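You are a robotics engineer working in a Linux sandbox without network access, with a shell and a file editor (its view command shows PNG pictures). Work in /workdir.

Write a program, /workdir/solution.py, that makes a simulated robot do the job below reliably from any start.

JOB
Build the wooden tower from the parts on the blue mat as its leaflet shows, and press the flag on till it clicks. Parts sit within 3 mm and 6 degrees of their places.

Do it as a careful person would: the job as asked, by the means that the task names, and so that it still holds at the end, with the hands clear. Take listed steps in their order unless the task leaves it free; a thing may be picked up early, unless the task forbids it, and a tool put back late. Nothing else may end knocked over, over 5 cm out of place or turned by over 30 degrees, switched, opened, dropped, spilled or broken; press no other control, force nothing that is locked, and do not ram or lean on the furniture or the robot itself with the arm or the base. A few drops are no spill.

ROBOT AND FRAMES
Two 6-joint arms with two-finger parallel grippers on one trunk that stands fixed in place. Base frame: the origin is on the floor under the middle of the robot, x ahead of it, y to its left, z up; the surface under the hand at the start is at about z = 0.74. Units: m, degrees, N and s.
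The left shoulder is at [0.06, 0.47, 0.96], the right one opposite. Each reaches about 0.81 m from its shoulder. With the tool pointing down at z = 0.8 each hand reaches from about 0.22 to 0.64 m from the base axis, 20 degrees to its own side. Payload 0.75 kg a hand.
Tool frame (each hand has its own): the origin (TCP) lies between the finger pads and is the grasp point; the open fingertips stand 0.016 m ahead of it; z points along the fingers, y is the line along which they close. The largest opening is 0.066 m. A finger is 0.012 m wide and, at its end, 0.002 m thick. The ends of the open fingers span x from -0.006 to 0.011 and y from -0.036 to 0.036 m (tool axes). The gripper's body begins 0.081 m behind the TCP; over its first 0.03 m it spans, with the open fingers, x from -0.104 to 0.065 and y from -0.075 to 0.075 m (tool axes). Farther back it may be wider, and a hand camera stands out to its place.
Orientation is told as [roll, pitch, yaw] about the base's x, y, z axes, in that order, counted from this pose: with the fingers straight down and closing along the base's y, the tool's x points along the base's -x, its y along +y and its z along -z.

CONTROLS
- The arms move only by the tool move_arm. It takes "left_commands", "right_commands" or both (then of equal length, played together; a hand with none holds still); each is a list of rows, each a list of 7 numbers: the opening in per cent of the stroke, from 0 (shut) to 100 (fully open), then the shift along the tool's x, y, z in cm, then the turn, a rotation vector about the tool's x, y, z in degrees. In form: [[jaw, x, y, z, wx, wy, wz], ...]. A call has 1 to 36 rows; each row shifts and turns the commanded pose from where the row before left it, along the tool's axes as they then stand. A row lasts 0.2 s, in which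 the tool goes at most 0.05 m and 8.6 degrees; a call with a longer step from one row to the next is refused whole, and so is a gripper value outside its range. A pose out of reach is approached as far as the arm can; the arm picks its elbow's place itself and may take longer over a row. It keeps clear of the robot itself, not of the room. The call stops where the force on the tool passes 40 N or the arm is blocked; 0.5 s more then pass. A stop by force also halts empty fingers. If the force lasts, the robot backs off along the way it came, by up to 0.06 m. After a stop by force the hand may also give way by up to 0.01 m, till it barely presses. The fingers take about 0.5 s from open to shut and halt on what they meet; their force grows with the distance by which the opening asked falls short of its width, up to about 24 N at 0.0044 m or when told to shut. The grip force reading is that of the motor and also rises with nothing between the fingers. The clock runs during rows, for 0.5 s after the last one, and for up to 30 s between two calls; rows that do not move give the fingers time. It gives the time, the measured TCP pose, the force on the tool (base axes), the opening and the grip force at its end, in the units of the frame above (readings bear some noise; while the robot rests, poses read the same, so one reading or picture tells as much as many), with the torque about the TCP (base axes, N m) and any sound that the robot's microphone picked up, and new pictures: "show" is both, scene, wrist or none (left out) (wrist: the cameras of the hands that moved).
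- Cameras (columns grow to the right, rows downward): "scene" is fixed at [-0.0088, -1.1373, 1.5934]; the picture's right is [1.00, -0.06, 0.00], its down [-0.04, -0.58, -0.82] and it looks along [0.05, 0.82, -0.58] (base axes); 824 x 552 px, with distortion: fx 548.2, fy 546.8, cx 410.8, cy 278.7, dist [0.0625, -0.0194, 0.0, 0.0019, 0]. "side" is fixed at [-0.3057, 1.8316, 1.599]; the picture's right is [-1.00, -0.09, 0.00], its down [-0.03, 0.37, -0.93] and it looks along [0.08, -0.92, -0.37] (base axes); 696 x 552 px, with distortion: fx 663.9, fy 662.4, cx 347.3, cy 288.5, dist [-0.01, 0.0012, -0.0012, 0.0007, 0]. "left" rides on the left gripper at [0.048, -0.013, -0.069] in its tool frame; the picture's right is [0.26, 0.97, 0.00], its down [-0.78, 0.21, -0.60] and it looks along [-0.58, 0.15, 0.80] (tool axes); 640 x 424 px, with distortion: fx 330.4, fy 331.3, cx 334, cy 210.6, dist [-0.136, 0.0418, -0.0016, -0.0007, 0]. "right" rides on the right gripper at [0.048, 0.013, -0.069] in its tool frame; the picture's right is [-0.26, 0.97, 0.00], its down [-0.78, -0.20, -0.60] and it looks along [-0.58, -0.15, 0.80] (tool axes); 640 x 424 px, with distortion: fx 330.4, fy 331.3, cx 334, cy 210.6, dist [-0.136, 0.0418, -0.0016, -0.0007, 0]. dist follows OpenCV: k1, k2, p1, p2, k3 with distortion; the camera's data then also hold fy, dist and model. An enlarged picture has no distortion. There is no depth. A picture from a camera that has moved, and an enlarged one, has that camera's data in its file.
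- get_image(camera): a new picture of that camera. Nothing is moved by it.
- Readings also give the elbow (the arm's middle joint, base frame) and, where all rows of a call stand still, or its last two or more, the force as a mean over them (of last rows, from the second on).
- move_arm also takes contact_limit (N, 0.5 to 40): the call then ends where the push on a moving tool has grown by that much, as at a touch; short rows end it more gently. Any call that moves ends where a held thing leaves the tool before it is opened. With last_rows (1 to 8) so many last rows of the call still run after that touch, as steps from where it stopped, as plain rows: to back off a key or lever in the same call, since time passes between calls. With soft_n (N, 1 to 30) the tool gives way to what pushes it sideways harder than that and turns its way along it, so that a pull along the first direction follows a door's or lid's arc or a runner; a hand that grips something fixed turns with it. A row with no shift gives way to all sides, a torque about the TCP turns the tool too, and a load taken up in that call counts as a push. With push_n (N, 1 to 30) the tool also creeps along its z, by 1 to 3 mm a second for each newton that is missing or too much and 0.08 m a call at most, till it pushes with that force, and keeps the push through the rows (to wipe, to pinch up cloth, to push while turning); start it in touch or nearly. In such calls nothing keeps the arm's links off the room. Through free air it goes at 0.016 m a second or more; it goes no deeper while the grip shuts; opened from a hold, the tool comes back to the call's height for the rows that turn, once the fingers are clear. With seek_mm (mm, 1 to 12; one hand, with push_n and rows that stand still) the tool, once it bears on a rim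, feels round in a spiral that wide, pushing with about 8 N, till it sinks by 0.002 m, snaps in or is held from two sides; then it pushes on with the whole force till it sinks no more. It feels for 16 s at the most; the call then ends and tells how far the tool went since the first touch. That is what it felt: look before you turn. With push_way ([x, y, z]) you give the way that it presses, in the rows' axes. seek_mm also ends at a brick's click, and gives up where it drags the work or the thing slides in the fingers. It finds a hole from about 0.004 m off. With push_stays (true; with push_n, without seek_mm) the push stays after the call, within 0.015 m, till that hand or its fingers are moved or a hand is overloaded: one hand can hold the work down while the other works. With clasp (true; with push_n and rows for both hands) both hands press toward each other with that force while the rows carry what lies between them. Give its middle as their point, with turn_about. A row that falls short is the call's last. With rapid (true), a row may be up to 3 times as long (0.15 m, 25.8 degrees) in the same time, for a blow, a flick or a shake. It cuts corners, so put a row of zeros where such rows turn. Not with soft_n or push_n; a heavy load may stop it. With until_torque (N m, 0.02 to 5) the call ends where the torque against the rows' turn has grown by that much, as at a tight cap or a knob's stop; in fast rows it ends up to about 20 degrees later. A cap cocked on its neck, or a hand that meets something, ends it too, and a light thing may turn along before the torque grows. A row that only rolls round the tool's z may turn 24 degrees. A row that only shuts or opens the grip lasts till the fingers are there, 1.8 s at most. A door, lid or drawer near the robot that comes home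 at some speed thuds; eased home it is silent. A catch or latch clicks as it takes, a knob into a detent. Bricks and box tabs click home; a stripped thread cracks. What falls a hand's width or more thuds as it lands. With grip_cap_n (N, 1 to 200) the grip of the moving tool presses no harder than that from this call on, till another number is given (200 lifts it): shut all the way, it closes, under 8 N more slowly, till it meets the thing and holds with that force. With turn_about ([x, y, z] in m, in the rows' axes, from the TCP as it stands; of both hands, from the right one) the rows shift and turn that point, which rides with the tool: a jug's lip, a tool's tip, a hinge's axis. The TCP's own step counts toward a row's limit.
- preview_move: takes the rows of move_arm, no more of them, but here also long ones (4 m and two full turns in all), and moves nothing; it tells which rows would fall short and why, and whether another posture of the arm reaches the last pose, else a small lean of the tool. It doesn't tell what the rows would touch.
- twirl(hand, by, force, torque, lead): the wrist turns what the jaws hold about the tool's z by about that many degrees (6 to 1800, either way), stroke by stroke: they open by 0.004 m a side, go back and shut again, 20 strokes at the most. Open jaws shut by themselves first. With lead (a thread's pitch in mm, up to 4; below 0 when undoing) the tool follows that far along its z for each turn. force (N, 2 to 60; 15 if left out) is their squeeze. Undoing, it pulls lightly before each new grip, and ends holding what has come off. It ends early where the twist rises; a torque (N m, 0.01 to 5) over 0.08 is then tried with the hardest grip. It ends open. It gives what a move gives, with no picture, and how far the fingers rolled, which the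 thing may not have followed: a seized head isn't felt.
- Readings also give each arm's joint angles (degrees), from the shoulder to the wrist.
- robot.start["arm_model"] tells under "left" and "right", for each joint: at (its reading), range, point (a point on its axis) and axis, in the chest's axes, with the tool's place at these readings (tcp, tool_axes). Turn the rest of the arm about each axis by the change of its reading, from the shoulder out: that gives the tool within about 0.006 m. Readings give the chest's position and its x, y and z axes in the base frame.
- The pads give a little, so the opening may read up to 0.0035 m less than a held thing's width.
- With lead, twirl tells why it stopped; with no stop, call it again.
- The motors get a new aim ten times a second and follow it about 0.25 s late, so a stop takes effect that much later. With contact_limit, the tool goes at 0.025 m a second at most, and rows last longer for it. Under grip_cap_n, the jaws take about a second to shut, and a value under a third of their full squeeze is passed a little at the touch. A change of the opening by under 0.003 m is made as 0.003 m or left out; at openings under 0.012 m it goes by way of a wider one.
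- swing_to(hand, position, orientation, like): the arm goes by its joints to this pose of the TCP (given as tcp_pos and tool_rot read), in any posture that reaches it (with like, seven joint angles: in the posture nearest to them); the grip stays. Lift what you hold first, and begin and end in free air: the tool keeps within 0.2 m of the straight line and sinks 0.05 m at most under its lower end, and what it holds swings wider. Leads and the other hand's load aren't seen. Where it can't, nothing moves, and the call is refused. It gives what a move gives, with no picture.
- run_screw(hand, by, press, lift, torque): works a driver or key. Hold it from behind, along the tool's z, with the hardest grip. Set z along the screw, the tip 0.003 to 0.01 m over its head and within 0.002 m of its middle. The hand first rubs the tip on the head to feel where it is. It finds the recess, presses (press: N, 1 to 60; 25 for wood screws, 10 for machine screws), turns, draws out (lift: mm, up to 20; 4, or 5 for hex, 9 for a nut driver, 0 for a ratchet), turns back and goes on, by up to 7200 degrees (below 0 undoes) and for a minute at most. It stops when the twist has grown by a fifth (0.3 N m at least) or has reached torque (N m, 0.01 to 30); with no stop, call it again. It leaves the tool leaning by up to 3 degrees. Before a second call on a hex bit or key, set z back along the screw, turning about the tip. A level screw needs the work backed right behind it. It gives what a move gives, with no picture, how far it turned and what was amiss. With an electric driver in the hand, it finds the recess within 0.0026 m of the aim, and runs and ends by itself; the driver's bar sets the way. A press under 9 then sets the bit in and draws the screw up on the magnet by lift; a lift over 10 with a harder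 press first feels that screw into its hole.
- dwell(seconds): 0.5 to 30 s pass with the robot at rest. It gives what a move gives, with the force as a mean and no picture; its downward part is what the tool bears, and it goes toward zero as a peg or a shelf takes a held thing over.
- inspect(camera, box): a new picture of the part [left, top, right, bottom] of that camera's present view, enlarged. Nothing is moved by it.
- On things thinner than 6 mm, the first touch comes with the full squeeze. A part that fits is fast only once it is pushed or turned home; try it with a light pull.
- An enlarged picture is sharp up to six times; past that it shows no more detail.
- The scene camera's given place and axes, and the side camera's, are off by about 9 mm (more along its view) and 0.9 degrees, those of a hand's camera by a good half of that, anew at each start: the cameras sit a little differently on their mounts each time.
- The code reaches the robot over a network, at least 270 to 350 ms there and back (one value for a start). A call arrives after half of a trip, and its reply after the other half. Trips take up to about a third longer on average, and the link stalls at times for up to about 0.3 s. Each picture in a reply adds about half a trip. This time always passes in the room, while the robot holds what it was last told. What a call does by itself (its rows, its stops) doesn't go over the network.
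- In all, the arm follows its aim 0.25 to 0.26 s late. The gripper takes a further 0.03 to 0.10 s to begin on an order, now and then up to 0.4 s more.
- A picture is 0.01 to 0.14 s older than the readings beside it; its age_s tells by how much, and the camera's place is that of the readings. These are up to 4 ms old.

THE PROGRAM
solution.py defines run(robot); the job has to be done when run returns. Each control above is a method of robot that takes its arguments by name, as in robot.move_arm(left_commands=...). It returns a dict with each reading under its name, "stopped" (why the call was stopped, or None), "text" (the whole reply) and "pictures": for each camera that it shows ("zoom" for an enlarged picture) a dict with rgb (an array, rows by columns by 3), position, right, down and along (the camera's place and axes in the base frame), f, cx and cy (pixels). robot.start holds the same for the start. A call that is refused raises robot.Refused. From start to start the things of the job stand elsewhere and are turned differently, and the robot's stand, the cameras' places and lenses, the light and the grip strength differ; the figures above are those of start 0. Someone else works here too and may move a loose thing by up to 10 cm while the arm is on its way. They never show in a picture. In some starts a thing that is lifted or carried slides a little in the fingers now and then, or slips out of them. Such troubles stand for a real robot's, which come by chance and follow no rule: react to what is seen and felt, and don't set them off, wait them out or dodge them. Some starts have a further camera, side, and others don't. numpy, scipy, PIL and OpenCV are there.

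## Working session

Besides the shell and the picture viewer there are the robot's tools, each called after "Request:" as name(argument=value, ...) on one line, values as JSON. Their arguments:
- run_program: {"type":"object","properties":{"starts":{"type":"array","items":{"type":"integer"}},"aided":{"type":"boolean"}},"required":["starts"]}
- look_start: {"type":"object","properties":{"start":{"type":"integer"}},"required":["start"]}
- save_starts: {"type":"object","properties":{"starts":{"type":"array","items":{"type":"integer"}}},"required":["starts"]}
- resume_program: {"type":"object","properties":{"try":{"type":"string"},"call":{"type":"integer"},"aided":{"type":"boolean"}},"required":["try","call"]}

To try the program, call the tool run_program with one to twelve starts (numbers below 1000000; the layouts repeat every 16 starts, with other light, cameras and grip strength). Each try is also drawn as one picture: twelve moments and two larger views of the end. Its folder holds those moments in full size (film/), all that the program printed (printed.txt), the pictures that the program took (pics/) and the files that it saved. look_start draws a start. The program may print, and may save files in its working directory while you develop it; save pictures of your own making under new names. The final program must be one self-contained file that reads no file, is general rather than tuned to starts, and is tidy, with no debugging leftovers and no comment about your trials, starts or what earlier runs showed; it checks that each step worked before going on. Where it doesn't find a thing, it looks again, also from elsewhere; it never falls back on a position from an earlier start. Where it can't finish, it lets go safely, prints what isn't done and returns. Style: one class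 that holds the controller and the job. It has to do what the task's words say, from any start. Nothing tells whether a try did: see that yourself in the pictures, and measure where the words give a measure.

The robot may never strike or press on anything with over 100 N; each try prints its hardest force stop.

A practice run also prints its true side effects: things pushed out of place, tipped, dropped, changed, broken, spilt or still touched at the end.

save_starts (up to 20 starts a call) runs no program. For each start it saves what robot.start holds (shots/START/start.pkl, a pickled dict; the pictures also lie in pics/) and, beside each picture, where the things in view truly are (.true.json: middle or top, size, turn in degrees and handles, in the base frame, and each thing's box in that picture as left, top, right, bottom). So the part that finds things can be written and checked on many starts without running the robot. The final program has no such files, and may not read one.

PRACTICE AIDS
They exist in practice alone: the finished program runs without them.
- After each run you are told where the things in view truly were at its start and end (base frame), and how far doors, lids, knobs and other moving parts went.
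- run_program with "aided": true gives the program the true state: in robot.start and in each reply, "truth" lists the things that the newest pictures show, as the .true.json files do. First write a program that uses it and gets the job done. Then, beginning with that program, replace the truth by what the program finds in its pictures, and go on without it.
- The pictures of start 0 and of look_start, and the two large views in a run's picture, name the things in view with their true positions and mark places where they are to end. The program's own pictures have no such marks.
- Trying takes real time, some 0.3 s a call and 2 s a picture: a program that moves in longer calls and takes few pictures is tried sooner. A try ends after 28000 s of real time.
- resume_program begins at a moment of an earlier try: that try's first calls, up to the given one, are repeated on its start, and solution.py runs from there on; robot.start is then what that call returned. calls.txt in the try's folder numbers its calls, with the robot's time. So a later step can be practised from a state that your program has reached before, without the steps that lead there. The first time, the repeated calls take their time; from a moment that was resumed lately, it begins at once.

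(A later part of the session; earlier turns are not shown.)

Request:
run_program(starts=[115,116,117,118,119,120,121,122,123,124,125,126], aided=false)

```text
start 115: the program ran to its end; ended at 2394 s after 879 calls; force stops 0; side effects: none; picture: runs/036_start115/film.png
truly, at the start (base frame, m): tower base middle [0.483, -0.17, 0.747], turned -92.0 degrees; large tower leg middle [0.635, -0.125, 0.773], turned -121.0 degrees; large tower leg middle [0.607, 0.058, 0.773], turned -4.0 degrees; large tower leg middle [0.566, -0.039, 0.773], turned -57.0 degrees; large tower leg middle [0.541, 0.114, 0.773], turned 169.0 degrees; tower arch middle [0.496, -0.011, 0.762], turned -88.0 degrees; tower arch middle [0.442, 0.06, 0.762], turned -101.0 degrees; tower arch middle [0.359, 0.114, 0.762], turned -137.0 degrees; tower arch middle [0.348, 0.215, 0.762], turned 50.0 degrees; large tower deck middle [0.611, -0.381, 0.746], turned -49.0 degrees; small tower leg middle [0.42, 0.119, 0.766], turned 173.0 degrees; small tower leg middle [0.361, -0.033, 0.766], turned 131.0 degrees; small tower leg middle [0.426, -0.022, 0.766], turned 44.0 degrees; small tower leg middle [0.316, -0.14, 0.766], turned -95.0 degrees; small tower deck middle [0.457, -0.336, 0.746], turned -86.0 degrees; wide tower shaft middle [0.353, -0.205, 0.765], turned 91.0 degrees
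truly, at the end (base frame, m): tower base middle [0.356, -0.009, 0.747], turned -92.0 degrees; large tower leg middle [0.399, -0.054, 0.781], turned -92.0 degrees; large tower leg middle [0.314, 0.036, 0.781], turned 88.0 degrees; large tower leg middle [0.402, 0.034, 0.781], turned -2.0 degrees; large tower leg middle [0.311, -0.052, 0.781], turned 178.0 degrees; tower arch middle [0.355, -0.069, 0.769], turned -2.0 degrees; tower arch middle [0.296, -0.007, 0.769], turned 88.0 degrees; tower arch middle [0.358, 0.051, 0.769], turned 179.0 degrees; tower arch middle [0.416, -0.011, 0.769], turned -92.0 degrees; large tower deck middle [0.357, -0.009, 0.814], turned -2.0 degrees; small tower leg middle [0.382, 0.015, 0.841], turned -2.0 degrees; small tower leg middle [0.381, -0.034, 0.841], turned -92.0 degrees; small tower leg middle [0.334, 0.016, 0.841], turned 88.0 degrees; small tower leg middle [0.332, -0.032, 0.841], turned 179.0 degrees; small tower deck middle [0.357, -0.009, 0.867], turned -2.0 degrees; wide tower shaft middle [0.357, -0.009, 0.893], turned 88.0 degrees
Setback: the arch has slipped out
Setback: the arch is not where it was
Setback: the wide shaft has slipped out
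The tower is built and the flag has clicked home.

start 116: the program ran to its end; ended at 1853 s after 735 calls; force stops 0; side effects: none; picture: runs/036_start116/film.png
truly, at the start (base frame, m): tower base middle [0.55, 0.045, 0.747], turned -90.0 degrees; large tower leg middle [0.651, 0.18, 0.773], turned -79.0 degrees; large tower leg middle [0.622, 0.306, 0.773], turned -12.0 degrees; large tower leg middle [0.557, 0.19, 0.773], turned -91.0 degrees; large tower leg middle [0.525, 0.307, 0.773], turned -177.0 degrees; tower arch middle [0.351, 0.174, 0.762], turned -86.0 degrees; tower arch middle [0.39, 0.375, 0.762], turned 110.0 degrees; tower arch middle [0.754, 0.269, 0.762], turned -132.0 degrees; tower arch middle [0.46, 0.196, 0.762], turned -113.0 degrees; large tower deck middle [0.619, -0.168, 0.746], turned -68.0 degrees; small tower leg middle [0.384, 0.267, 0.766], turned -88.0 degrees; small tower leg middle [0.413, 0.164, 0.766], turned 174.0 degrees; small tower leg middle [0.432, 0.26, 0.766], turned 31.0 degrees; small tower leg middle [0.67, -0.069, 0.766], turned 10.0 degrees; small tower deck middle [0.484, -0.108, 0.746], turned 1.0 degrees; wide tower shaft middle [0.409, -0.157, 0.765], turned 52.0 degrees
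truly, at the end (base frame, m): tower base middle [0.36, 0.05, 0.747], turned -87.0 degrees; large tower leg middle [0.406, 0.008, 0.781], turned -88.0 degrees; large tower leg middle [0.402, 0.096, 0.781], turned 2.0 degrees; large tower leg middle [0.314, 0.092, 0.781], turned 92.0 degrees; large tower leg middle [0.318, 0.004, 0.781], turned -178.0 degrees; tower arch middle [0.357, 0.11, 0.769], turned -177.0 degrees; tower arch middle [0.42, 0.052, 0.769], turned 93.0 degrees; tower arch middle [0.362, -0.009, 0.769], turned -177.0 degrees; tower arch middle [0.3, 0.048, 0.769], turned 93.0 degrees; large tower deck middle [0.359, 0.05, 0.814], turned -88.0 degrees; small tower leg middle [0.334, 0.073, 0.841], turned 93.0 degrees; small tower leg middle [0.336, 0.025, 0.841], turned -177.0 degrees; small tower leg middle [0.385, 0.027, 0.841], turned -88.0 degrees; small tower leg middle [0.383, 0.075, 0.841], turned 2.0 degrees; small tower deck middle [0.359, 0.05, 0.867], turned 92.0 degrees; wide tower shaft middle [0.359, 0.05, 0.893], turned -178.0 degrees
The tower is built and the flag has clicked home.

start 117: the program ran to its end; ended at 1842 s after 710 calls; force stops 0; side effects: none; picture: runs/036_start117/film.png
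truly, at the start (base frame, m): tower base middle [0.545, -0.048, 0.747], turned -94.0 degrees; large tower leg middle [0.611, 0.089, 0.773], turned -87.0 degrees; large tower leg middle [0.633, 0.157, 0.773], turned 4.0 degrees; large tower leg middle [0.545, 0.097, 0.773], turned -75.0 degrees; large tower leg middle [0.553, 0.192, 0.773], turned 161.0 degrees; tower arch middle [0.349, 0.248, 0.762], turned -169.0 degrees; tower arch middle [0.362, 0.138, 0.762], turned -20.0 degrees; tower arch middle [0.452, 0.081, 0.762], turned 103.0 degrees; tower arch middle [0.323, 0.06, 0.762], turned 61.0 degrees; large tower deck middle [0.605, -0.223, 0.746], turned -93.0 degrees; small tower leg middle [0.396, -0.039, 0.766], turned 65.0 degrees; small tower leg middle [0.378, -0.276, 0.766], turned -118.0 degrees; small tower leg middle [0.366, 0.199, 0.766], turned 9.0 degrees; small tower leg middle [0.325, -0.082, 0.766], turned -132.0 degrees; small tower deck middle [0.407, -0.151, 0.746], turned -7.0 degrees; wide tower shaft middle [0.514, -0.341, 0.765], turned -118.0 degrees
truly, at the end (base frame, m): tower base middle [0.36, 0.012, 0.747], turned -92.0 degrees; large tower leg middle [0.403, -0.033, 0.781], turned -92.0 degrees; large tower leg middle [0.318, 0.058, 0.781], turned 88.0 degrees; large tower leg middle [0.406, 0.055, 0.781], turned -2.0 degrees; large tower leg middle [0.315, -0.03, 0.781], turned 178.0 degrees; tower arch middle [0.42, 0.01, 0.769], turned -91.0 degrees; tower arch middle [0.363, 0.072, 0.769], turned -2.0 degrees; tower arch middle [0.358, -0.048, 0.769], turned 178.0 degrees; tower arch middle [0.301, 0.014, 0.769], turned -92.0 degrees; large tower deck middle [0.361, 0.012, 0.814], turned -92.0 degrees; small tower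 leg middle [0.386, 0.036, 0.841], turned -2.0 degrees; small tower leg middle [0.338, 0.038, 0.841], turned 87.0 degrees; small tower leg middle [0.336, -0.011, 0.841], turned 178.0 degrees; small tower leg middle [0.384, -0.012, 0.841], turned -92.0 degrees; small tower deck middle [0.361, 0.012, 0.867], turned 88.0 degrees; wide tower shaft middle [0.361, 0.012, 0.893], turned -92.0 degrees
The tower is built and the flag has clicked home.

start 118: the program ran to its end; ended at 1842 s after 715 calls; force stops 0; side effects: none; picture: runs/036_start118/film.png
truly, at the start (base frame, m): tower base middle [0.55, -0.055, 0.747], turned -90.0 degrees; large tower leg middle [0.605, 0.091, 0.773], turned -84.0 degrees; large tower leg middle [0.713, 0.155, 0.773], turned -26.0 degrees; large tower leg middle [0.51, 0.094, 0.773], turned -84.0 degrees; large tower leg middle [0.504, 0.168, 0.773], turned -176.0 degrees; tower arch middle [0.316, -0.226, 0.762], turned -109.0 degrees; tower arch middle [0.33, -0.168, 0.762], turned 164.0 degrees; tower arch middle [0.381, 0.162, 0.762], turned 45.0 degrees; tower arch middle [0.354, 0.238, 0.762], turned -24.0 degrees; large tower deck middle [0.533, -0.274, 0.746], turned -93.0 degrees; small tower leg middle [0.6, 0.291, 0.766], turned 60.0 degrees; small tower leg middle [0.443, 0.196, 0.766], turned 110.0 degrees; small tower leg middle [0.416, -0.068, 0.766], turned 65.0 degrees; small tower leg middle [0.413, 0.012, 0.766], turned -119.0 degrees; small tower deck middle [0.422, -0.215, 0.746], turned 68.0 degrees; wide tower shaft middle [0.508, -0.365, 0.765], turned -62.0 degrees
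truly, at the end (base frame, m): tower base middle [0.36, -0.007, 0.747], turned -92.0 degrees; large tower leg middle [0.402, -0.053, 0.781], turned -92.0 degrees; large tower leg middle [0.318, 0.039, 0.781], turned 88.0 degrees; large tower leg middle [0.406, 0.035, 0.781], turned -2.0 degrees; large tower leg middle [0.315, -0.049, 0.781], turned 178.0 degrees; tower arch middle [0.3, -0.004, 0.769], turned -93.0 degrees; tower arch middle [0.357, -0.067, 0.769], turned -2.0 degrees; tower arch middle [0.363, 0.053, 0.769], turned 178.0 degrees; tower arch middle [0.42, -0.009, 0.769], turned -92.0 degrees; large tower deck middle [0.361, -0.007, 0.814], turned -2.0 degrees; small tower leg middle [0.338, 0.018, 0.841], turned 88.0 degrees; small tower leg middle [0.384, -0.032, 0.841], turned -92.0 degrees; small tower leg middle [0.386, 0.017, 0.841], turned -3.0 degrees; small tower leg middle [0.336, -0.03, 0.841], turned 178.0 degrees; small tower deck middle [0.36, -0.007, 0.867], turned 87.0 degrees; wide tower shaft middle [0.361, -0.006, 0.893], turned 87.0 degrees
The tower is built and the flag has clicked home.

start 119: the program ran to its end; ended at 2021 s after 776 calls; force stops 0; side effects: none; picture: runs/036_start119/film.png
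truly, at the start (base frame, m): tower base middle [0.597, 0.051, 0.747], turned 91.0 degrees; large tower leg middle [0.603, 0.189, 0.773], turned -82.0 degrees; large tower leg middle [0.667, 0.235, 0.773], turned -4.0 degrees; large tower leg middle [0.506, 0.195, 0.773], turned -70.0 degrees; large tower leg middle [0.528, 0.309, 0.773], turned -177.0 degrees; tower arch middle [0.497, 0.005, 0.762], turned -90.0 degrees; tower arch middle [0.379, 0.214, 0.762], turned 29.0 degrees; tower arch middle [0.308, 0.083, 0.762], turned 154.0 degrees; tower arch middle [0.386, 0.262, 0.762], turned -168.0 degrees; large tower deck middle [0.594, -0.142, 0.746], turned -97.0 degrees; small tower leg middle [0.324, 0.366, 0.766], turned -162.0 degrees; small tower leg middle [0.35, -0.009, 0.766], turned -96.0 degrees; small tower leg middle [0.437, 0.154, 0.766], turned 160.0 degrees; small tower leg middle [0.408, 0.104, 0.766], turned -91.0 degrees; small tower deck middle [0.326, -0.173, 0.746], turned -2.0 degrees; wide tower shaft middle [0.434, -0.119, 0.765], turned 135.0 degrees
truly, at the end (base frame, m): tower base middle [0.358, 0.018, 0.747], turned 91.0 degrees; large tower leg middle [0.403, -0.026, 0.781], turned -89.0 degrees; large tower leg middle [0.401, 0.063, 0.781], turned 1.0 degrees; large tower leg middle [0.313, 0.061, 0.781], turned 91.0 degrees; large tower leg middle [0.315, -0.027, 0.781], turned -179.0 degrees; tower arch middle [0.418, 0.019, 0.769], turned -89.0 degrees; tower arch middle [0.357, 0.078, 0.769], turned -179.0 degrees; tower arch middle [0.358, -0.042, 0.769], turned -179.0 degrees; tower arch middle [0.298, 0.017, 0.769], turned 90.0 degrees; large tower deck middle [0.359, 0.017, 0.814], turned -89.0 degrees; small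 tower leg middle [0.383, 0.042, 0.841], turned 1.0 degrees; small tower leg middle [0.383, -0.006, 0.841], turned -89.0 degrees; small tower leg middle [0.334, 0.041, 0.841], turned 91.0 degrees; small tower leg middle [0.335, -0.007, 0.841], turned -179.0 degrees; small tower deck middle [0.358, 0.018, 0.867], turned -89.0 degrees; wide tower shaft middle [0.359, 0.018, 0.893], turned -180.0 degrees
Setback: the base is not where it was
Setback: the wide shaft has slipped out
The tower is built and the flag has clicked home.

start 120: the program ran to its end; ended at 1834 s after 715 calls; force stops 0; side effects: none; picture: runs/036_start120/film.png
truly, at the start (base frame, m): tower base middle [0.516, -0.092, 0.747], turned -94.0 degrees; large tower leg middle [0.615, 0.031, 0.773], turned -98.0 degrees; large tower leg middle [0.583, 0.12, 0.773], turned 5.0 degrees; large tower leg middle [0.49, 0.042, 0.773], turned -71.0 degrees; large tower leg middle [0.517, 0.136, 0.773], turned 177.0 degrees; tower arch middle [0.428, 0.087, 0.762], turned 109.0 degrees; tower arch middle [0.571, 0.199, 0.762], turned -130.0 degrees; tower arch middle [0.286, 0.052, 0.762], turned 32.0 degrees; tower arch middle [0.403, -0.009, 0.762], turned -83.0 degrees; large tower deck middle [0.543, -0.354, 0.746], turned 8.0 degrees; small tower leg middle [0.346, 0.21, 0.766], turned -16.0 degrees; small tower leg middle [0.359, -0.001, 0.766], turned -33.0 degrees; small tower leg middle [0.29, 0.142, 0.766], turned 56.0 degrees; small tower leg middle [0.292, -0.038, 0.766], turned -84.0 degrees; small tower deck middle [0.532, -0.234, 0.746], turned -62.0 degrees; wide tower shaft middle [0.329, -0.368, 0.765], turned -149.0 degrees
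truly, at the end (base frame, m): tower base middle [0.406, 0.033, 0.747], turned -91.0 degrees; large tower leg middle [0.449, -0.011, 0.781], turned -91.0 degrees; large tower leg middle [0.451, 0.077, 0.781], turned -1.0 degrees; large tower leg middle [0.363, 0.078, 0.781], turned 89.0 degrees; large tower leg middle [0.361, -0.01, 0.781], turned 179.0 degrees; tower arch middle [0.346, 0.035, 0.769], turned -91.0 degrees; tower arch middle [0.466, 0.033, 0.769], turned -91.0 degrees; tower arch middle [0.407, 0.093, 0.769], turned 180.0 degrees; tower arch middle [0.405, -0.026, 0.769], turned 179.0 degrees; large tower deck middle [0.407, 0.034, 0.814], turned 89.0 degrees; small tower leg middle [0.382, 0.01, 0.841], turned 179.0 degrees; small tower leg middle [0.383, 0.058, 0.841], turned 89.0 degrees; small tower leg middle [0.431, 0.057, 0.841], turned -1.0 degrees; small tower leg middle [0.431, 0.009, 0.841], turned -91.0 degrees; small tower deck middle [0.406, 0.034, 0.867], turned 89.0 degrees; wide tower shaft middle [0.406, 0.034, 0.893], turned 89.0 degrees
Setback: the arch cannot be seated as it is held
The tower is built and the flag has clicked home.

start 121: the program ran to its end; ended at 1958 s after 772 calls; force stops 0; side effects: none; picture: runs/036_start121/film.png
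truly, at the start (base frame, m): tower base middle [0.536, 0.007, 0.747], turned 4.0 degrees; large tower leg middle [0.626, 0.128, 0.773], turned -87.0 degrees; large tower leg middle [0.563, 0.233, 0.773], turned -1.0 degrees; large tower leg middle [0.541, 0.155, 0.773], turned -96.0 degrees; large tower leg middle [0.462, 0.183, 0.773], turned -165.0 degrees; tower arch middle [0.378, 0.176, 0.762], turned 148.0 degrees; tower arch middle [0.561, 0.303, 0.762], turned 146.0 degrees; tower arch middle [0.389, 0.014, 0.762], turned 86.0 degrees; tower arch middle [0.465, 0.263, 0.762], turned -29.0 degrees; large tower deck middle [0.545, -0.162, 0.746], turned 78.0 degrees; small tower leg middle [0.297, 0.155, 0.766], turned -9.0 degrees; small tower leg middle [0.411, -0.046, 0.766], turned 16.0 degrees; small tower leg middle [0.341, -0.049, 0.766], turned 54.0 degrees; small tower leg middle [0.326, -0.271, 0.766], turned 175.0 degrees; small tower deck middle [0.39, -0.175, 0.746], turned -69.0 degrees; wide tower shaft middle [0.294, 0.065, 0.765], turned 138.0 degrees
truly, at the end (base frame, m): tower base middle [0.367, 0.023, 0.747], turned 1.0 degrees; large tower leg middle [0.412, -0.02, 0.781], turned -89.0 degrees; large tower leg middle [0.41, 0.069, 0.781], turned 1.0 degrees; large tower leg middle [0.322, 0.066, 0.781], turned 92.0 degrees; large tower leg middle [0.324, -0.022, 0.781], turned -178.0 degrees; tower arch middle [0.365, 0.083, 0.769], turned 1.0 degrees; tower arch middle [0.368, -0.037, 0.769], turned -178.0 degrees; tower arch middle [0.426, 0.025, 0.769], turned 92.0 degrees; tower arch middle [0.307, 0.021, 0.769], turned -88.0 degrees; large tower deck middle [0.367, 0.024, 0.814], turned 91.0 degrees; small tower leg middle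 [0.344, -0.001, 0.841], turned -179.0 degrees; small tower leg middle [0.392, 0.0, 0.841], turned -89.0 degrees; small tower leg middle [0.391, 0.048, 0.841], turned 1.0 degrees; small tower leg middle [0.343, 0.047, 0.841], turned 91.0 degrees; small tower deck middle [0.367, 0.024, 0.867], turned 91.0 degrees; wide tower shaft middle [0.367, 0.024, 0.893], turned 91.0 degrees
Setback: the arch cannot be seated as it is held
The tower is built and the flag has clicked home.

start 122: the program ran to its end; ended at 1927 s after 768 calls; force stops 0; side effects: none; picture: runs/036_start122/film.png
truly, at the start (base frame, m): tower base middle [0.55, -0.055, 0.747], turned -90.0 degrees; large tower leg middle [0.603, 0.096, 0.773], turned -95.0 degrees; large tower leg middle [0.632, 0.164, 0.773], turned 27.0 degrees; large tower leg middle [0.496, 0.091, 0.773], turned -91.0 degrees; large tower leg middle [0.543, 0.207, 0.773], turned 147.0 degrees; tower arch middle [0.341, 0.016, 0.762], turned -11.0 degrees; tower arch middle [0.306, 0.148, 0.762], turned -90.0 degrees; tower arch middle [0.383, 0.071, 0.762], turned -10.0 degrees; tower arch middle [0.392, 0.181, 0.762], turned -30.0 degrees; large tower deck middle [0.619, -0.248, 0.746], turned 104.0 degrees; small tower leg middle [0.332, -0.161, 0.766], turned -100.0 degrees; small tower leg middle [0.322, 0.09, 0.766], turned 172.0 degrees; small tower leg middle [0.407, -0.055, 0.766], turned -103.0 degrees; small tower leg middle [0.407, 0.014, 0.766], turned 32.0 degrees; small tower deck middle [0.474, -0.199, 0.746], turned -79.0 degrees; wide tower shaft middle [0.421, -0.118, 0.765], turned 151.0 degrees
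truly, at the end (base frame, m): tower base middle [0.361, -0.022, 0.747], turned -90.0 degrees; large tower leg middle [0.405, -0.066, 0.781], turned -90.0 degrees; large tower leg middle [0.405, 0.022, 0.781], turned 0.0 degrees; large tower leg middle [0.317, -0.066, 0.781], turned -179.0 degrees; large tower leg middle [0.317, 0.022, 0.781], turned 90.0 degrees; tower arch middle [0.361, -0.082, 0.769], turned -180.0 degrees; tower arch middle [0.301, -0.022, 0.769], turned -90.0 degrees; tower arch middle [0.421, -0.021, 0.769], turned -89.0 degrees; tower arch middle [0.36, 0.038, 0.769], turned -180.0 degrees; large tower deck middle [0.361, -0.021, 0.814], turned -180.0 degrees; small tower leg middle [0.385, 0.003, 0.841], turned 0.0 degrees; small tower leg middle [0.336, -0.045, 0.841], turned -180.0 degrees; small tower leg middle [0.385, -0.045, 0.841], turned -90.0 degrees; small tower leg middle [0.336, 0.003, 0.841], turned 90.0 degrees; small tower deck middle [0.361, -0.02, 0.867], turned 0.0 degrees; wide tower shaft middle [0.361, -0.02, 0.893], turned 0.0 degrees
The tower is built and the flag has clicked home.

start 123: the program ran to its end; ended at 1864 s after 732 calls; force stops 0; side effects: none; picture: runs/036_start123/film.png
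truly, at the start (base frame, m): tower base middle [0.546, -0.053, 0.747], turned 93.0 degrees; large tower leg middle [0.636, 0.077, 0.773], turned -82.0 degrees; large tower leg middle [0.624, 0.166, 0.773], turned 0.0 degrees; large tower leg middle [0.491, 0.07, 0.773], turned -97.0 degrees; large tower leg middle [0.561, 0.166, 0.773], turned 175.0 degrees; tower arch middle [0.367, 0.243, 0.762], turned -168.0 degrees; tower arch middle [0.623, 0.261, 0.762], turned -78.0 degrees; tower arch middle [0.339, 0.117, 0.762], turned 23.0 degrees; tower arch middle [0.345, 0.178, 0.762], turned 99.0 degrees; large tower deck middle [0.605, -0.24, 0.746], turned -89.0 degrees; small tower leg middle [0.482, 0.196, 0.766], turned -23.0 degrees; small tower leg middle [0.4, -0.044, 0.766], turned 29.0 degrees; small tower leg middle [0.416, 0.184, 0.766], turned 163.0 degrees; small tower leg middle [0.411, -0.159, 0.766], turned -64.0 degrees; small tower deck middle [0.333, -0.312, 0.746], turned -84.0 degrees; wide tower shaft middle [0.454, -0.253, 0.765], turned -23.0 degrees
truly, at the end (base frame, m): tower base middle [0.358, 0.013, 0.747], turned 89.0 degrees; large tower leg middle [0.402, -0.032, 0.781], turned -91.0 degrees; large tower leg middle [0.404, 0.056, 0.781], turned -1.0 degrees; large tower leg middle [0.314, -0.029, 0.781], turned 179.0 degrees; large tower leg middle [0.316, 0.059, 0.781], turned 89.0 degrees; tower arch middle [0.299, 0.015, 0.769], turned 88.0 degrees; tower arch middle [0.418, 0.012, 0.769], turned -91.0 degrees; tower arch middle [0.357, -0.047, 0.769], turned 179.0 degrees; tower arch middle [0.36, 0.073, 0.769], turned 179.0 degrees; large tower deck middle [0.359, 0.014, 0.814], turned -2.0 degrees; small tower leg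 middle [0.383, -0.011, 0.841], turned -92.0 degrees; small tower leg middle [0.384, 0.037, 0.841], turned -2.0 degrees; small tower leg middle [0.334, -0.01, 0.841], turned 179.0 degrees; small tower leg middle [0.335, 0.039, 0.841], turned 88.0 degrees; small tower deck middle [0.359, 0.014, 0.867], turned 89.0 degrees; wide tower shaft middle [0.359, 0.014, 0.893], turned -92.0 degrees
The tower is built and the flag has clicked home.

start 124: the program ran to its end; ended at 1771 s after 697 calls; force stops 0; side effects: none; picture: runs/036_start124/film.png
truly, at the start (base frame, m): tower base middle [0.585, 0.086, 0.747], turned -90.0 degrees; large tower leg middle [0.612, 0.201, 0.773], turned -84.0 degrees; large tower leg middle [0.637, 0.268, 0.773], turned 5.0 degrees; large tower leg middle [0.485, 0.22, 0.773], turned -109.0 degrees; large tower leg middle [0.568, 0.331, 0.773], turned -178.0 degrees; tower arch middle [0.584, 0.408, 0.762], turned 28.0 degrees; tower arch middle [0.655, 0.434, 0.762], turned 103.0 degrees; tower arch middle [0.404, 0.229, 0.762], turned -31.0 degrees; tower arch middle [0.331, 0.372, 0.762], turned 64.0 degrees; large tower deck middle [0.557, -0.112, 0.746], turned -122.0 degrees; small tower leg middle [0.348, 0.482, 0.766], turned 44.0 degrees; small tower leg middle [0.424, 0.319, 0.766], turned 62.0 degrees; small tower leg middle [0.328, 0.216, 0.766], turned 65.0 degrees; small tower leg middle [0.443, 0.142, 0.766], turned -17.0 degrees; small tower deck middle [0.412, 0.068, 0.746], turned 68.0 degrees; wide tower shaft middle [0.491, -0.217, 0.765], turned 92.0 degrees
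truly, at the end (base frame, m): tower base middle [0.358, 0.058, 0.747], turned -89.0 degrees; large tower leg middle [0.403, 0.015, 0.781], turned -89.0 degrees; large tower leg middle [0.402, 0.103, 0.781], turned 1.0 degrees; large tower leg middle [0.314, 0.102, 0.781], turned 91.0 degrees; large tower leg middle [0.315, 0.013, 0.781], turned -179.0 degrees; tower arch middle [0.299, 0.057, 0.769], turned -89.0 degrees; tower arch middle [0.359, -0.002, 0.769], turned -179.0 degrees; tower arch middle [0.357, 0.118, 0.769], turned -179.0 degrees; tower arch middle [0.418, 0.059, 0.769], turned 91.0 degrees; large tower deck middle [0.359, 0.058, 0.814], turned -89.0 degrees; small tower leg middle [0.384, 0.034, 0.841], turned -89.0 degrees; small tower leg middle [0.334, 0.082, 0.841], turned 91.0 degrees; small tower leg middle [0.335, 0.034, 0.841], turned -178.0 degrees; small tower leg middle [0.383, 0.083, 0.841], turned 1.0 degrees; small tower deck middle [0.359, 0.059, 0.867], turned -89.0 degrees; wide tower shaft middle [0.358, 0.059, 0.893], turned 91.0 degrees
The tower is built and the flag has clicked home.

start 125: the program ran to its end; ended at 1980 s after 795 calls; force stops 0; side effects: none; picture: runs/036_start125/film.png
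truly, at the start (base frame, m): tower base middle [0.564, -0.006, 0.747], turned -84.0 degrees; large tower leg middle [0.622, 0.144, 0.773], turned -91.0 degrees; large tower leg middle [0.583, 0.249, 0.773], turned -5.0 degrees; large tower leg middle [0.461, 0.147, 0.773], turned -92.0 degrees; large tower leg middle [0.477, 0.234, 0.773], turned 152.0 degrees; tower arch middle [0.386, 0.035, 0.762], turned -94.0 degrees; tower arch middle [0.295, 0.202, 0.762], turned 170.0 degrees; tower arch middle [0.559, -0.119, 0.762], turned 11.0 degrees; tower arch middle [0.313, 0.321, 0.762], turned 166.0 degrees; large tower deck middle [0.589, -0.231, 0.746], turned 8.0 degrees; small tower leg middle [0.302, 0.039, 0.766], turned -131.0 degrees; small tower leg middle [0.347, -0.016, 0.766], turned -167.0 degrees; small tower leg middle [0.374, 0.133, 0.766], turned 156.0 degrees; small tower leg middle [0.28, -0.047, 0.766], turned -124.0 degrees; small tower deck middle [0.455, -0.199, 0.746], turned -110.0 degrees; wide tower shaft middle [0.35, -0.109, 0.765], turned -174.0 degrees
truly, at the end (base frame, m): tower base middle [0.354, 0.02, 0.747], turned -91.0 degrees; large tower leg middle [0.398, -0.025, 0.781], turned -91.0 degrees; large tower leg middle [0.4, 0.063, 0.781], turned -1.0 degrees; large tower leg middle [0.311, 0.064, 0.781], turned 89.0 degrees; large tower leg middle [0.31, -0.024, 0.781], turned 179.0 degrees; tower arch middle [0.356, 0.079, 0.769], turned -1.0 degrees; tower arch middle [0.294, 0.021, 0.769], turned 89.0 degrees; tower arch middle [0.353, -0.04, 0.769], turned -1.0 degrees; tower arch middle [0.414, 0.019, 0.769], turned -91.0 degrees; large tower deck middle [0.355, 0.02, 0.814], turned 89.0 degrees; small tower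 leg middle [0.379, -0.005, 0.841], turned -91.0 degrees; small tower leg middle [0.331, -0.004, 0.841], turned 179.0 degrees; small tower leg middle [0.331, 0.044, 0.841], turned 89.0 degrees; small tower leg middle [0.38, 0.044, 0.841], turned -1.0 degrees; small tower deck middle [0.355, 0.02, 0.867], turned -1.0 degrees; wide tower shaft middle [0.355, 0.019, 0.893], turned 179.0 degrees
Setback: the large leg has slipped out
The tower is built and the flag has clicked home.

start 126: the program ran to its end; ended at 1847 s after 748 calls; force stops 0; side effects: none; picture: runs/036_start126/film.png
truly, at the start (base frame, m): tower base middle [0.587, -0.015, 0.747], turned -87.0 degrees; large tower leg middle [0.662, 0.142, 0.773], turned -85.0 degrees; large tower leg middle [0.612, 0.235, 0.773], turned -4.0 degrees; large tower leg middle [0.507, 0.114, 0.773], turned -84.0 degrees; large tower leg middle [0.518, 0.187, 0.773], turned 165.0 degrees; tower arch middle [0.289, 0.184, 0.762], turned -97.0 degrees; tower arch middle [0.441, 0.241, 0.762], turned -83.0 degrees; tower arch middle [0.455, 0.132, 0.762], turned -74.0 degrees; tower arch middle [0.443, -0.099, 0.762], turned -105.0 degrees; large tower deck middle [0.619, -0.196, 0.746], turned 173.0 degrees; small tower leg middle [0.354, 0.253, 0.766], turned 138.0 degrees; small tower leg middle [0.357, 0.183, 0.766], turned -24.0 degrees; small tower leg middle [0.381, 0.052, 0.766], turned 84.0 degrees; small tower leg middle [0.453, 0.016, 0.766], turned 171.0 degrees; small tower deck middle [0.504, -0.234, 0.746], turned 163.0 degrees; wide tower shaft middle [0.338, -0.13, 0.765], turned -122.0 degrees
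truly, at the end (base frame, m): tower base middle [0.36, -0.002, 0.747], turned -91.0 degrees; large tower leg middle [0.317, 0.043, 0.781], turned 89.0 degrees; large tower leg middle [0.405, 0.041, 0.781], turned -1.0 degrees; large tower leg middle [0.404, -0.047, 0.781], turned -91.0 degrees; large tower leg middle [0.315, -0.045, 0.781], turned 179.0 degrees; tower arch middle [0.3, -0.001, 0.769], turned -91.0 degrees; tower arch middle [0.361, 0.058, 0.769], turned 0.0 degrees; tower arch middle [0.42, -0.003, 0.769], turned -91.0 degrees; tower arch middle [0.359, -0.062, 0.769], turned -1.0 degrees; large tower deck middle [0.36, -0.002, 0.814], turned 179.0 degrees; small tower leg middle [0.385, 0.022, 0.841], turned -1.0 degrees; small tower leg middle [0.336, -0.026, 0.841], turned 179.0 degrees; small tower leg middle [0.384, -0.026, 0.841], turned -91.0 degrees; small tower leg middle [0.337, 0.023, 0.841], turned 89.0 degrees; small tower deck middle [0.36, -0.002, 0.867], turned 179.0 degrees; wide tower shaft middle [0.36, -0.002, 0.893], turned 179.0 degrees
Setback: the large leg is not where it was
The tower is built and the flag has clicked home.
```

```bash
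cd /workdir; cmp solution.py keep/solution_v9.py && cmp solution.py runs/036_start126/solution.py && echo "final = tried file"; cat dev/fin.py; echo; cat dev/fin4.py | head -50; python3 dev/fin.py 036 1
```

```text
final = tried file
# fin.py RUN : last close-ups of the tower's top, and an independent measurement of the upper parts
exec(open('/workdir/dev/lib.py').read())
ims=[]
for d in sorted(glob.glob('/workdir/runs/%s_start*'%sys.argv[1])):
    fs=sorted(glob.glob(d+'/pics/*_zoom.png'),key=lambda f:int(os.path.basename(f).split('_')[0]))
    im=cv2.imread(fs[-int(sys.argv[2])])[...,::-1].copy(); h,w=im.shape[:2]; im=im[:,w//2-int(h*.33):w//2+int(h*.33)].copy()
    cv2.putText(im,d.split('start')[1],(5,30),0,1,(255,255,0),2); ims.append(im)
mont(ims,6,330)
print(im.shape)

# fin4.py DIR:x,y,yaw ... : lean of each level off the base's axis and yaws, from the last audit's pictures (and the one before the press)
exec(open('/workdir/dev/lib.py').read())
src=open('/workdir/dev/t_lean2.py').read(); exec(src[src.index('def joint'):src.index('for d in sys')])
for a in sys.argv[1:]:
    d,b=a.split(':'); x,y,w=map(float,b.split(',')); B=pose([x,y,TABLE],w*DEG*Z)
    fs=sorted(glob.glob('/workdir/runs/%s/pics/*_zoom.png'%d),key=lambda f:int(os.path.basename(f).split('_')[0]))
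    parts=[Record(name='base',shape=SHAPES['base'],seat=np.eye(4))]+[Record(name=s.name,shape=SHAPES[s.name],seat=t) for s in LEAFLET for t in s.seats]
    def look(f):
        p=json.load(open(f[:-3]+'json')); p['rgb']=cv2.imread(f)[...,::-1].copy(); v=make_view(p,campose(p))
        att=[(q.shape,q.seat) for q in parts[1:-1]]
        g=search(v,parts[0].shape,B,[12,12,12,.012,.012,.02],attached=att,tries=8); g=fit(v,parts[0].shape,g.pose,[9,9,9,.05,.05,.05],(4,3,2,1.4,1,1),attached=att)
        return moved(v,inv(g.pose)),g.score
    def flag(v):
        rs=[(search(v,SHAPES['flag'],LEAFLET[-1].seats[0]@q,[2,2,2,.02,.02,.1]),q) for q in QUARTER_TURNS]; return max(rs,key=lambda e:e[0].score)
    vs=[look(f) for f in fs[-4:]]; parts[-1].seat=LEAFLET[-1].seats[0]@flag(vs[-1][0])[1]; views=[]
    for v,_ in vs:
        fits=[]
        for j,p in enumerate(parts):
            f=fit(v,p.shape,p.seat,[2,2,2,.03,.03,.08],(4,3,2,1.4,1,1),cover=[(q.shape,q.seat) for q in parts if q is not p])
            if f.score>.55 and f.seen>.3 and p.name!='dome': fits.append((j,f))
        views.append(fits)
    s=joint(views,parts); W={p.name:np.r_[B[:2,:2]@s[j,:2],s[j,2]/DEG] for j,p in enumerate(parts)}
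    before=[round(float(heading(inv(parts[-1].seat)@flag(look(f)[0])[0].pose)/DEG),1) for f in fs[-7:-5]]
    print(d[-3:],'sc %.2f'%min(sc for _,sc in vs),*['%s %s'%(n[:2]+n.split()[-1][0],W[n][:2].round(1)) for n in ('small deck','wide shaft','cabin','flag')],'MAX %.1f'%np.linalg.norm(s[:,:2],axis=1).max(),'yaw max %.1f flag %.1f before press'%(abs(s[:-1,2]).max()/DEG,W['flag'][2]),before,flush=True)
(422, 278, 3)
```

View /workdir/pics/m.png

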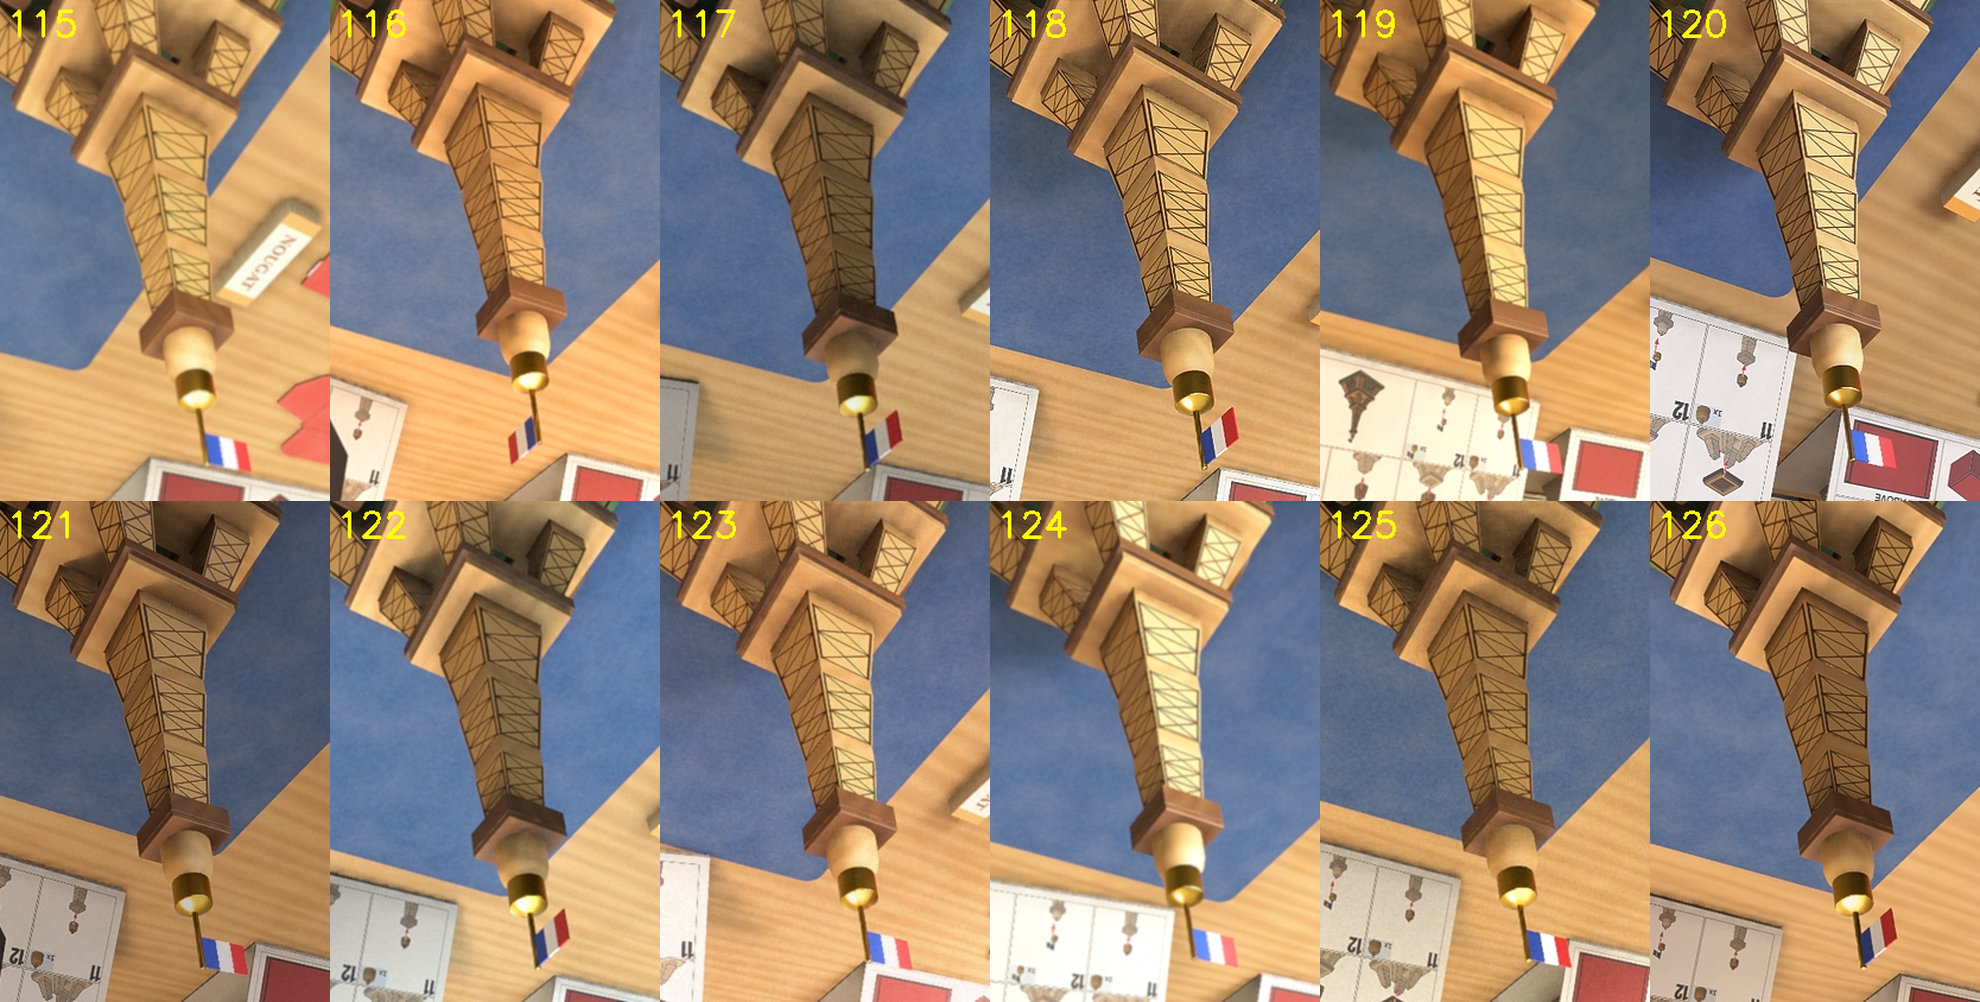

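```bash
cd /workdir; P=036_start; (PAR=1 timeout 560 python3 dev/fin4.py ${P}115:356,-9,-2 ${P}116:360,50,3 ${P}117:360,12,-2 ${P}118:360,-7,-2 ${P}119:358,18,1 ${P}120:406,33,-1 > /tmp/f1 2>&1 & PAR=1 timeout 560 python3 dev/fin4.py ${P}121:367,23,1 ${P}122:361,-22,0 ${P}123:358,13,-1 ${P}124:358,58,1 ${P}125:354,20,-1 ${P}126:360,-2,-1 > /tmp/f2 2>&1; wait); cat /tmp/f1 /tmp/f2 | cut -c1-190
```

```text
115 sc 0.62 smd [1.1 0.6] wis [1.2 0.4] cac [1.2 0.2] flf [1.6 0.4] MAX 1.6 yaw max 0.9 flag 0.2 before press [-0.1, 7.1]
116 sc 0.68 smd [ 0.3 -0.4] wis [ 0.5 -0.2] cac [0.3 0.3] flf [0.5 0.5] MAX 0.7 yaw max 0.6 flag -0.7 before press [-0.3, -0.0]
117 sc 0.66 smd [0.9 0.1] wis [ 1. -0.] cac [ 0.9 -0.5] flf [ 1.2 -0.6] MAX 1.6 yaw max 0.8 flag -1.3 before press [-2.3, -1.6]
118 sc 0.74 smd [0.7 0.3] wis [0.5 0.5] cac [0.8 0.2] flf [ 0.6 -0. ] MAX 1.0 yaw max 1.7 flag 0.4 before press [0.3, -8.8]
119 sc 0.68 smd [0.7 0. ] wis [ 0.6 -0.2] cac [ 0.5 -0.1] flf [0.4 0. ] MAX 1.3 yaw max 0.8 flag -0.7 before press [0.0, 90.3]
120 sc 0.70 smd [0.6 0.4] wis [0.1 0.2] cac [-0.  -0.2] flf [-0.5 -0.5] MAX 1.1 yaw max 0.6 flag -0.5 before press [0.3, -0.4]
121 sc 0.70 smd [0.5 0.1] wis [0.3 0.3] cac [0.9 0.7] flf [1.1 1. ] MAX 1.5 yaw max 0.9 flag -0.9 before press [0.4, 0.4]
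122 sc 0.66 smd [0.6 1.2] wis [0.8 1.4] cac [1.2 1.7] flf [1.5 1.6] MAX 2.2 yaw max 0.9 flag 1.1 before press [3.9, 4.3]
123 sc 0.69 smd [1.3 0.4] wis [0.9 0.2] cac [ 1.  -0.3] flf [ 0.5 -0.6] MAX 1.3 yaw max 0.7 flag -0.6 before press [0.3, -0.2]
124 sc 0.64 smd [0.5 0.3] wis [-0.   0.7] cac [0.6 0.1] flf [0.7 0. ] MAX 1.0 yaw max 1.3 flag -1.1 before press [-0.3, 0.2]
125 sc 0.69 smd [0.8 0. ] wis [ 1.  -0.1] cac [ 0.6 -0.5] flf [ 0.5 -0.5] MAX 1.0 yaw max 0.9 flag 0.0 before press [-0.3, 0.1]
126 sc 0.70 smd [ 0.1 -0.3] wis [ 0.4 -0.1] cac [0.8 0.1] flf [ 1.  -0.2] MAX 1.0 yaw max 0.6 flag 0.5 before press [3.4, 4.0]
```

View /workdir/runs/036_start115/film.png

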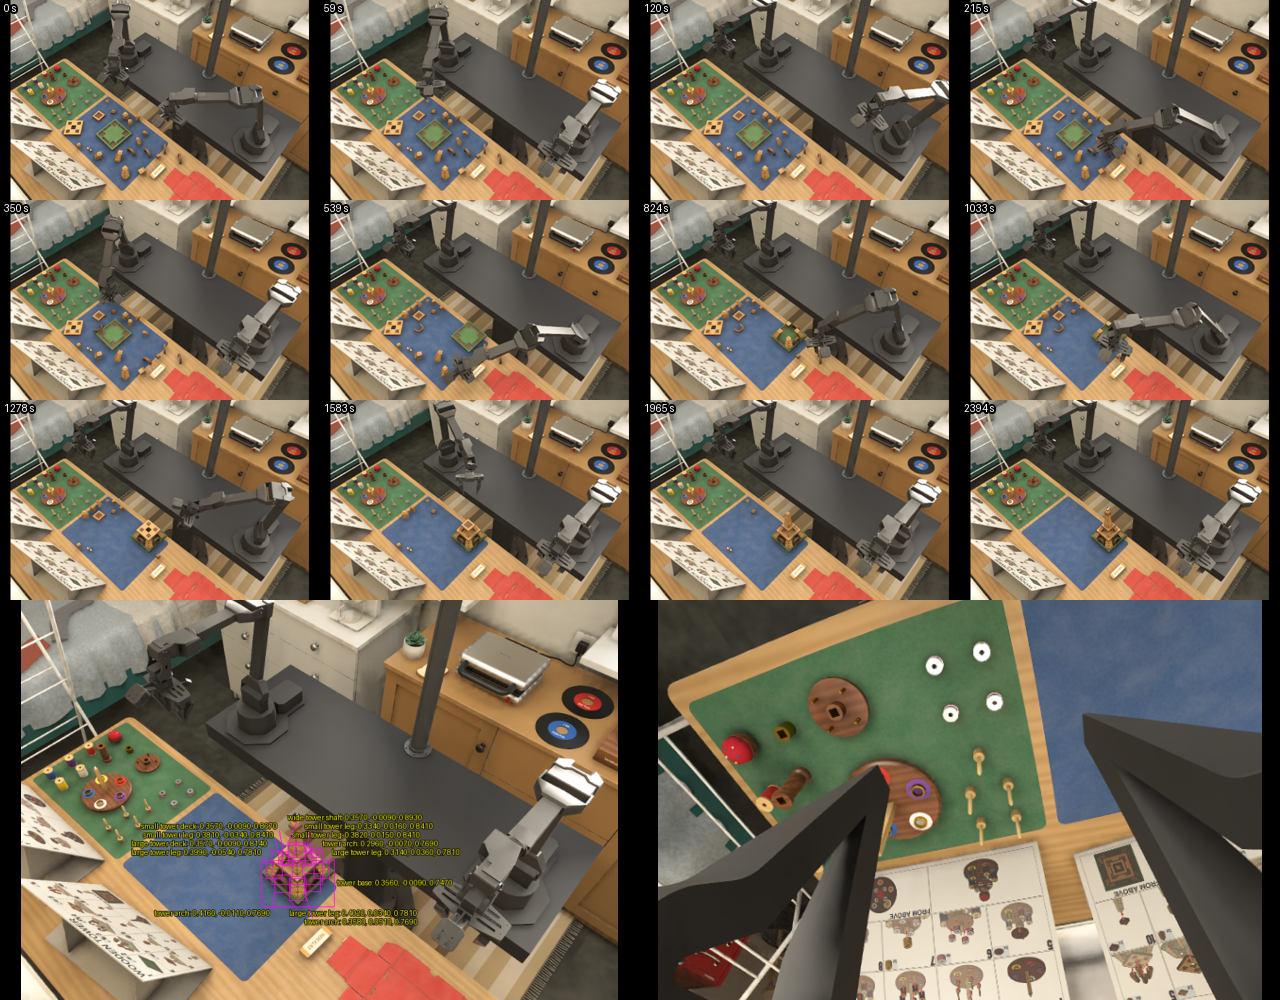

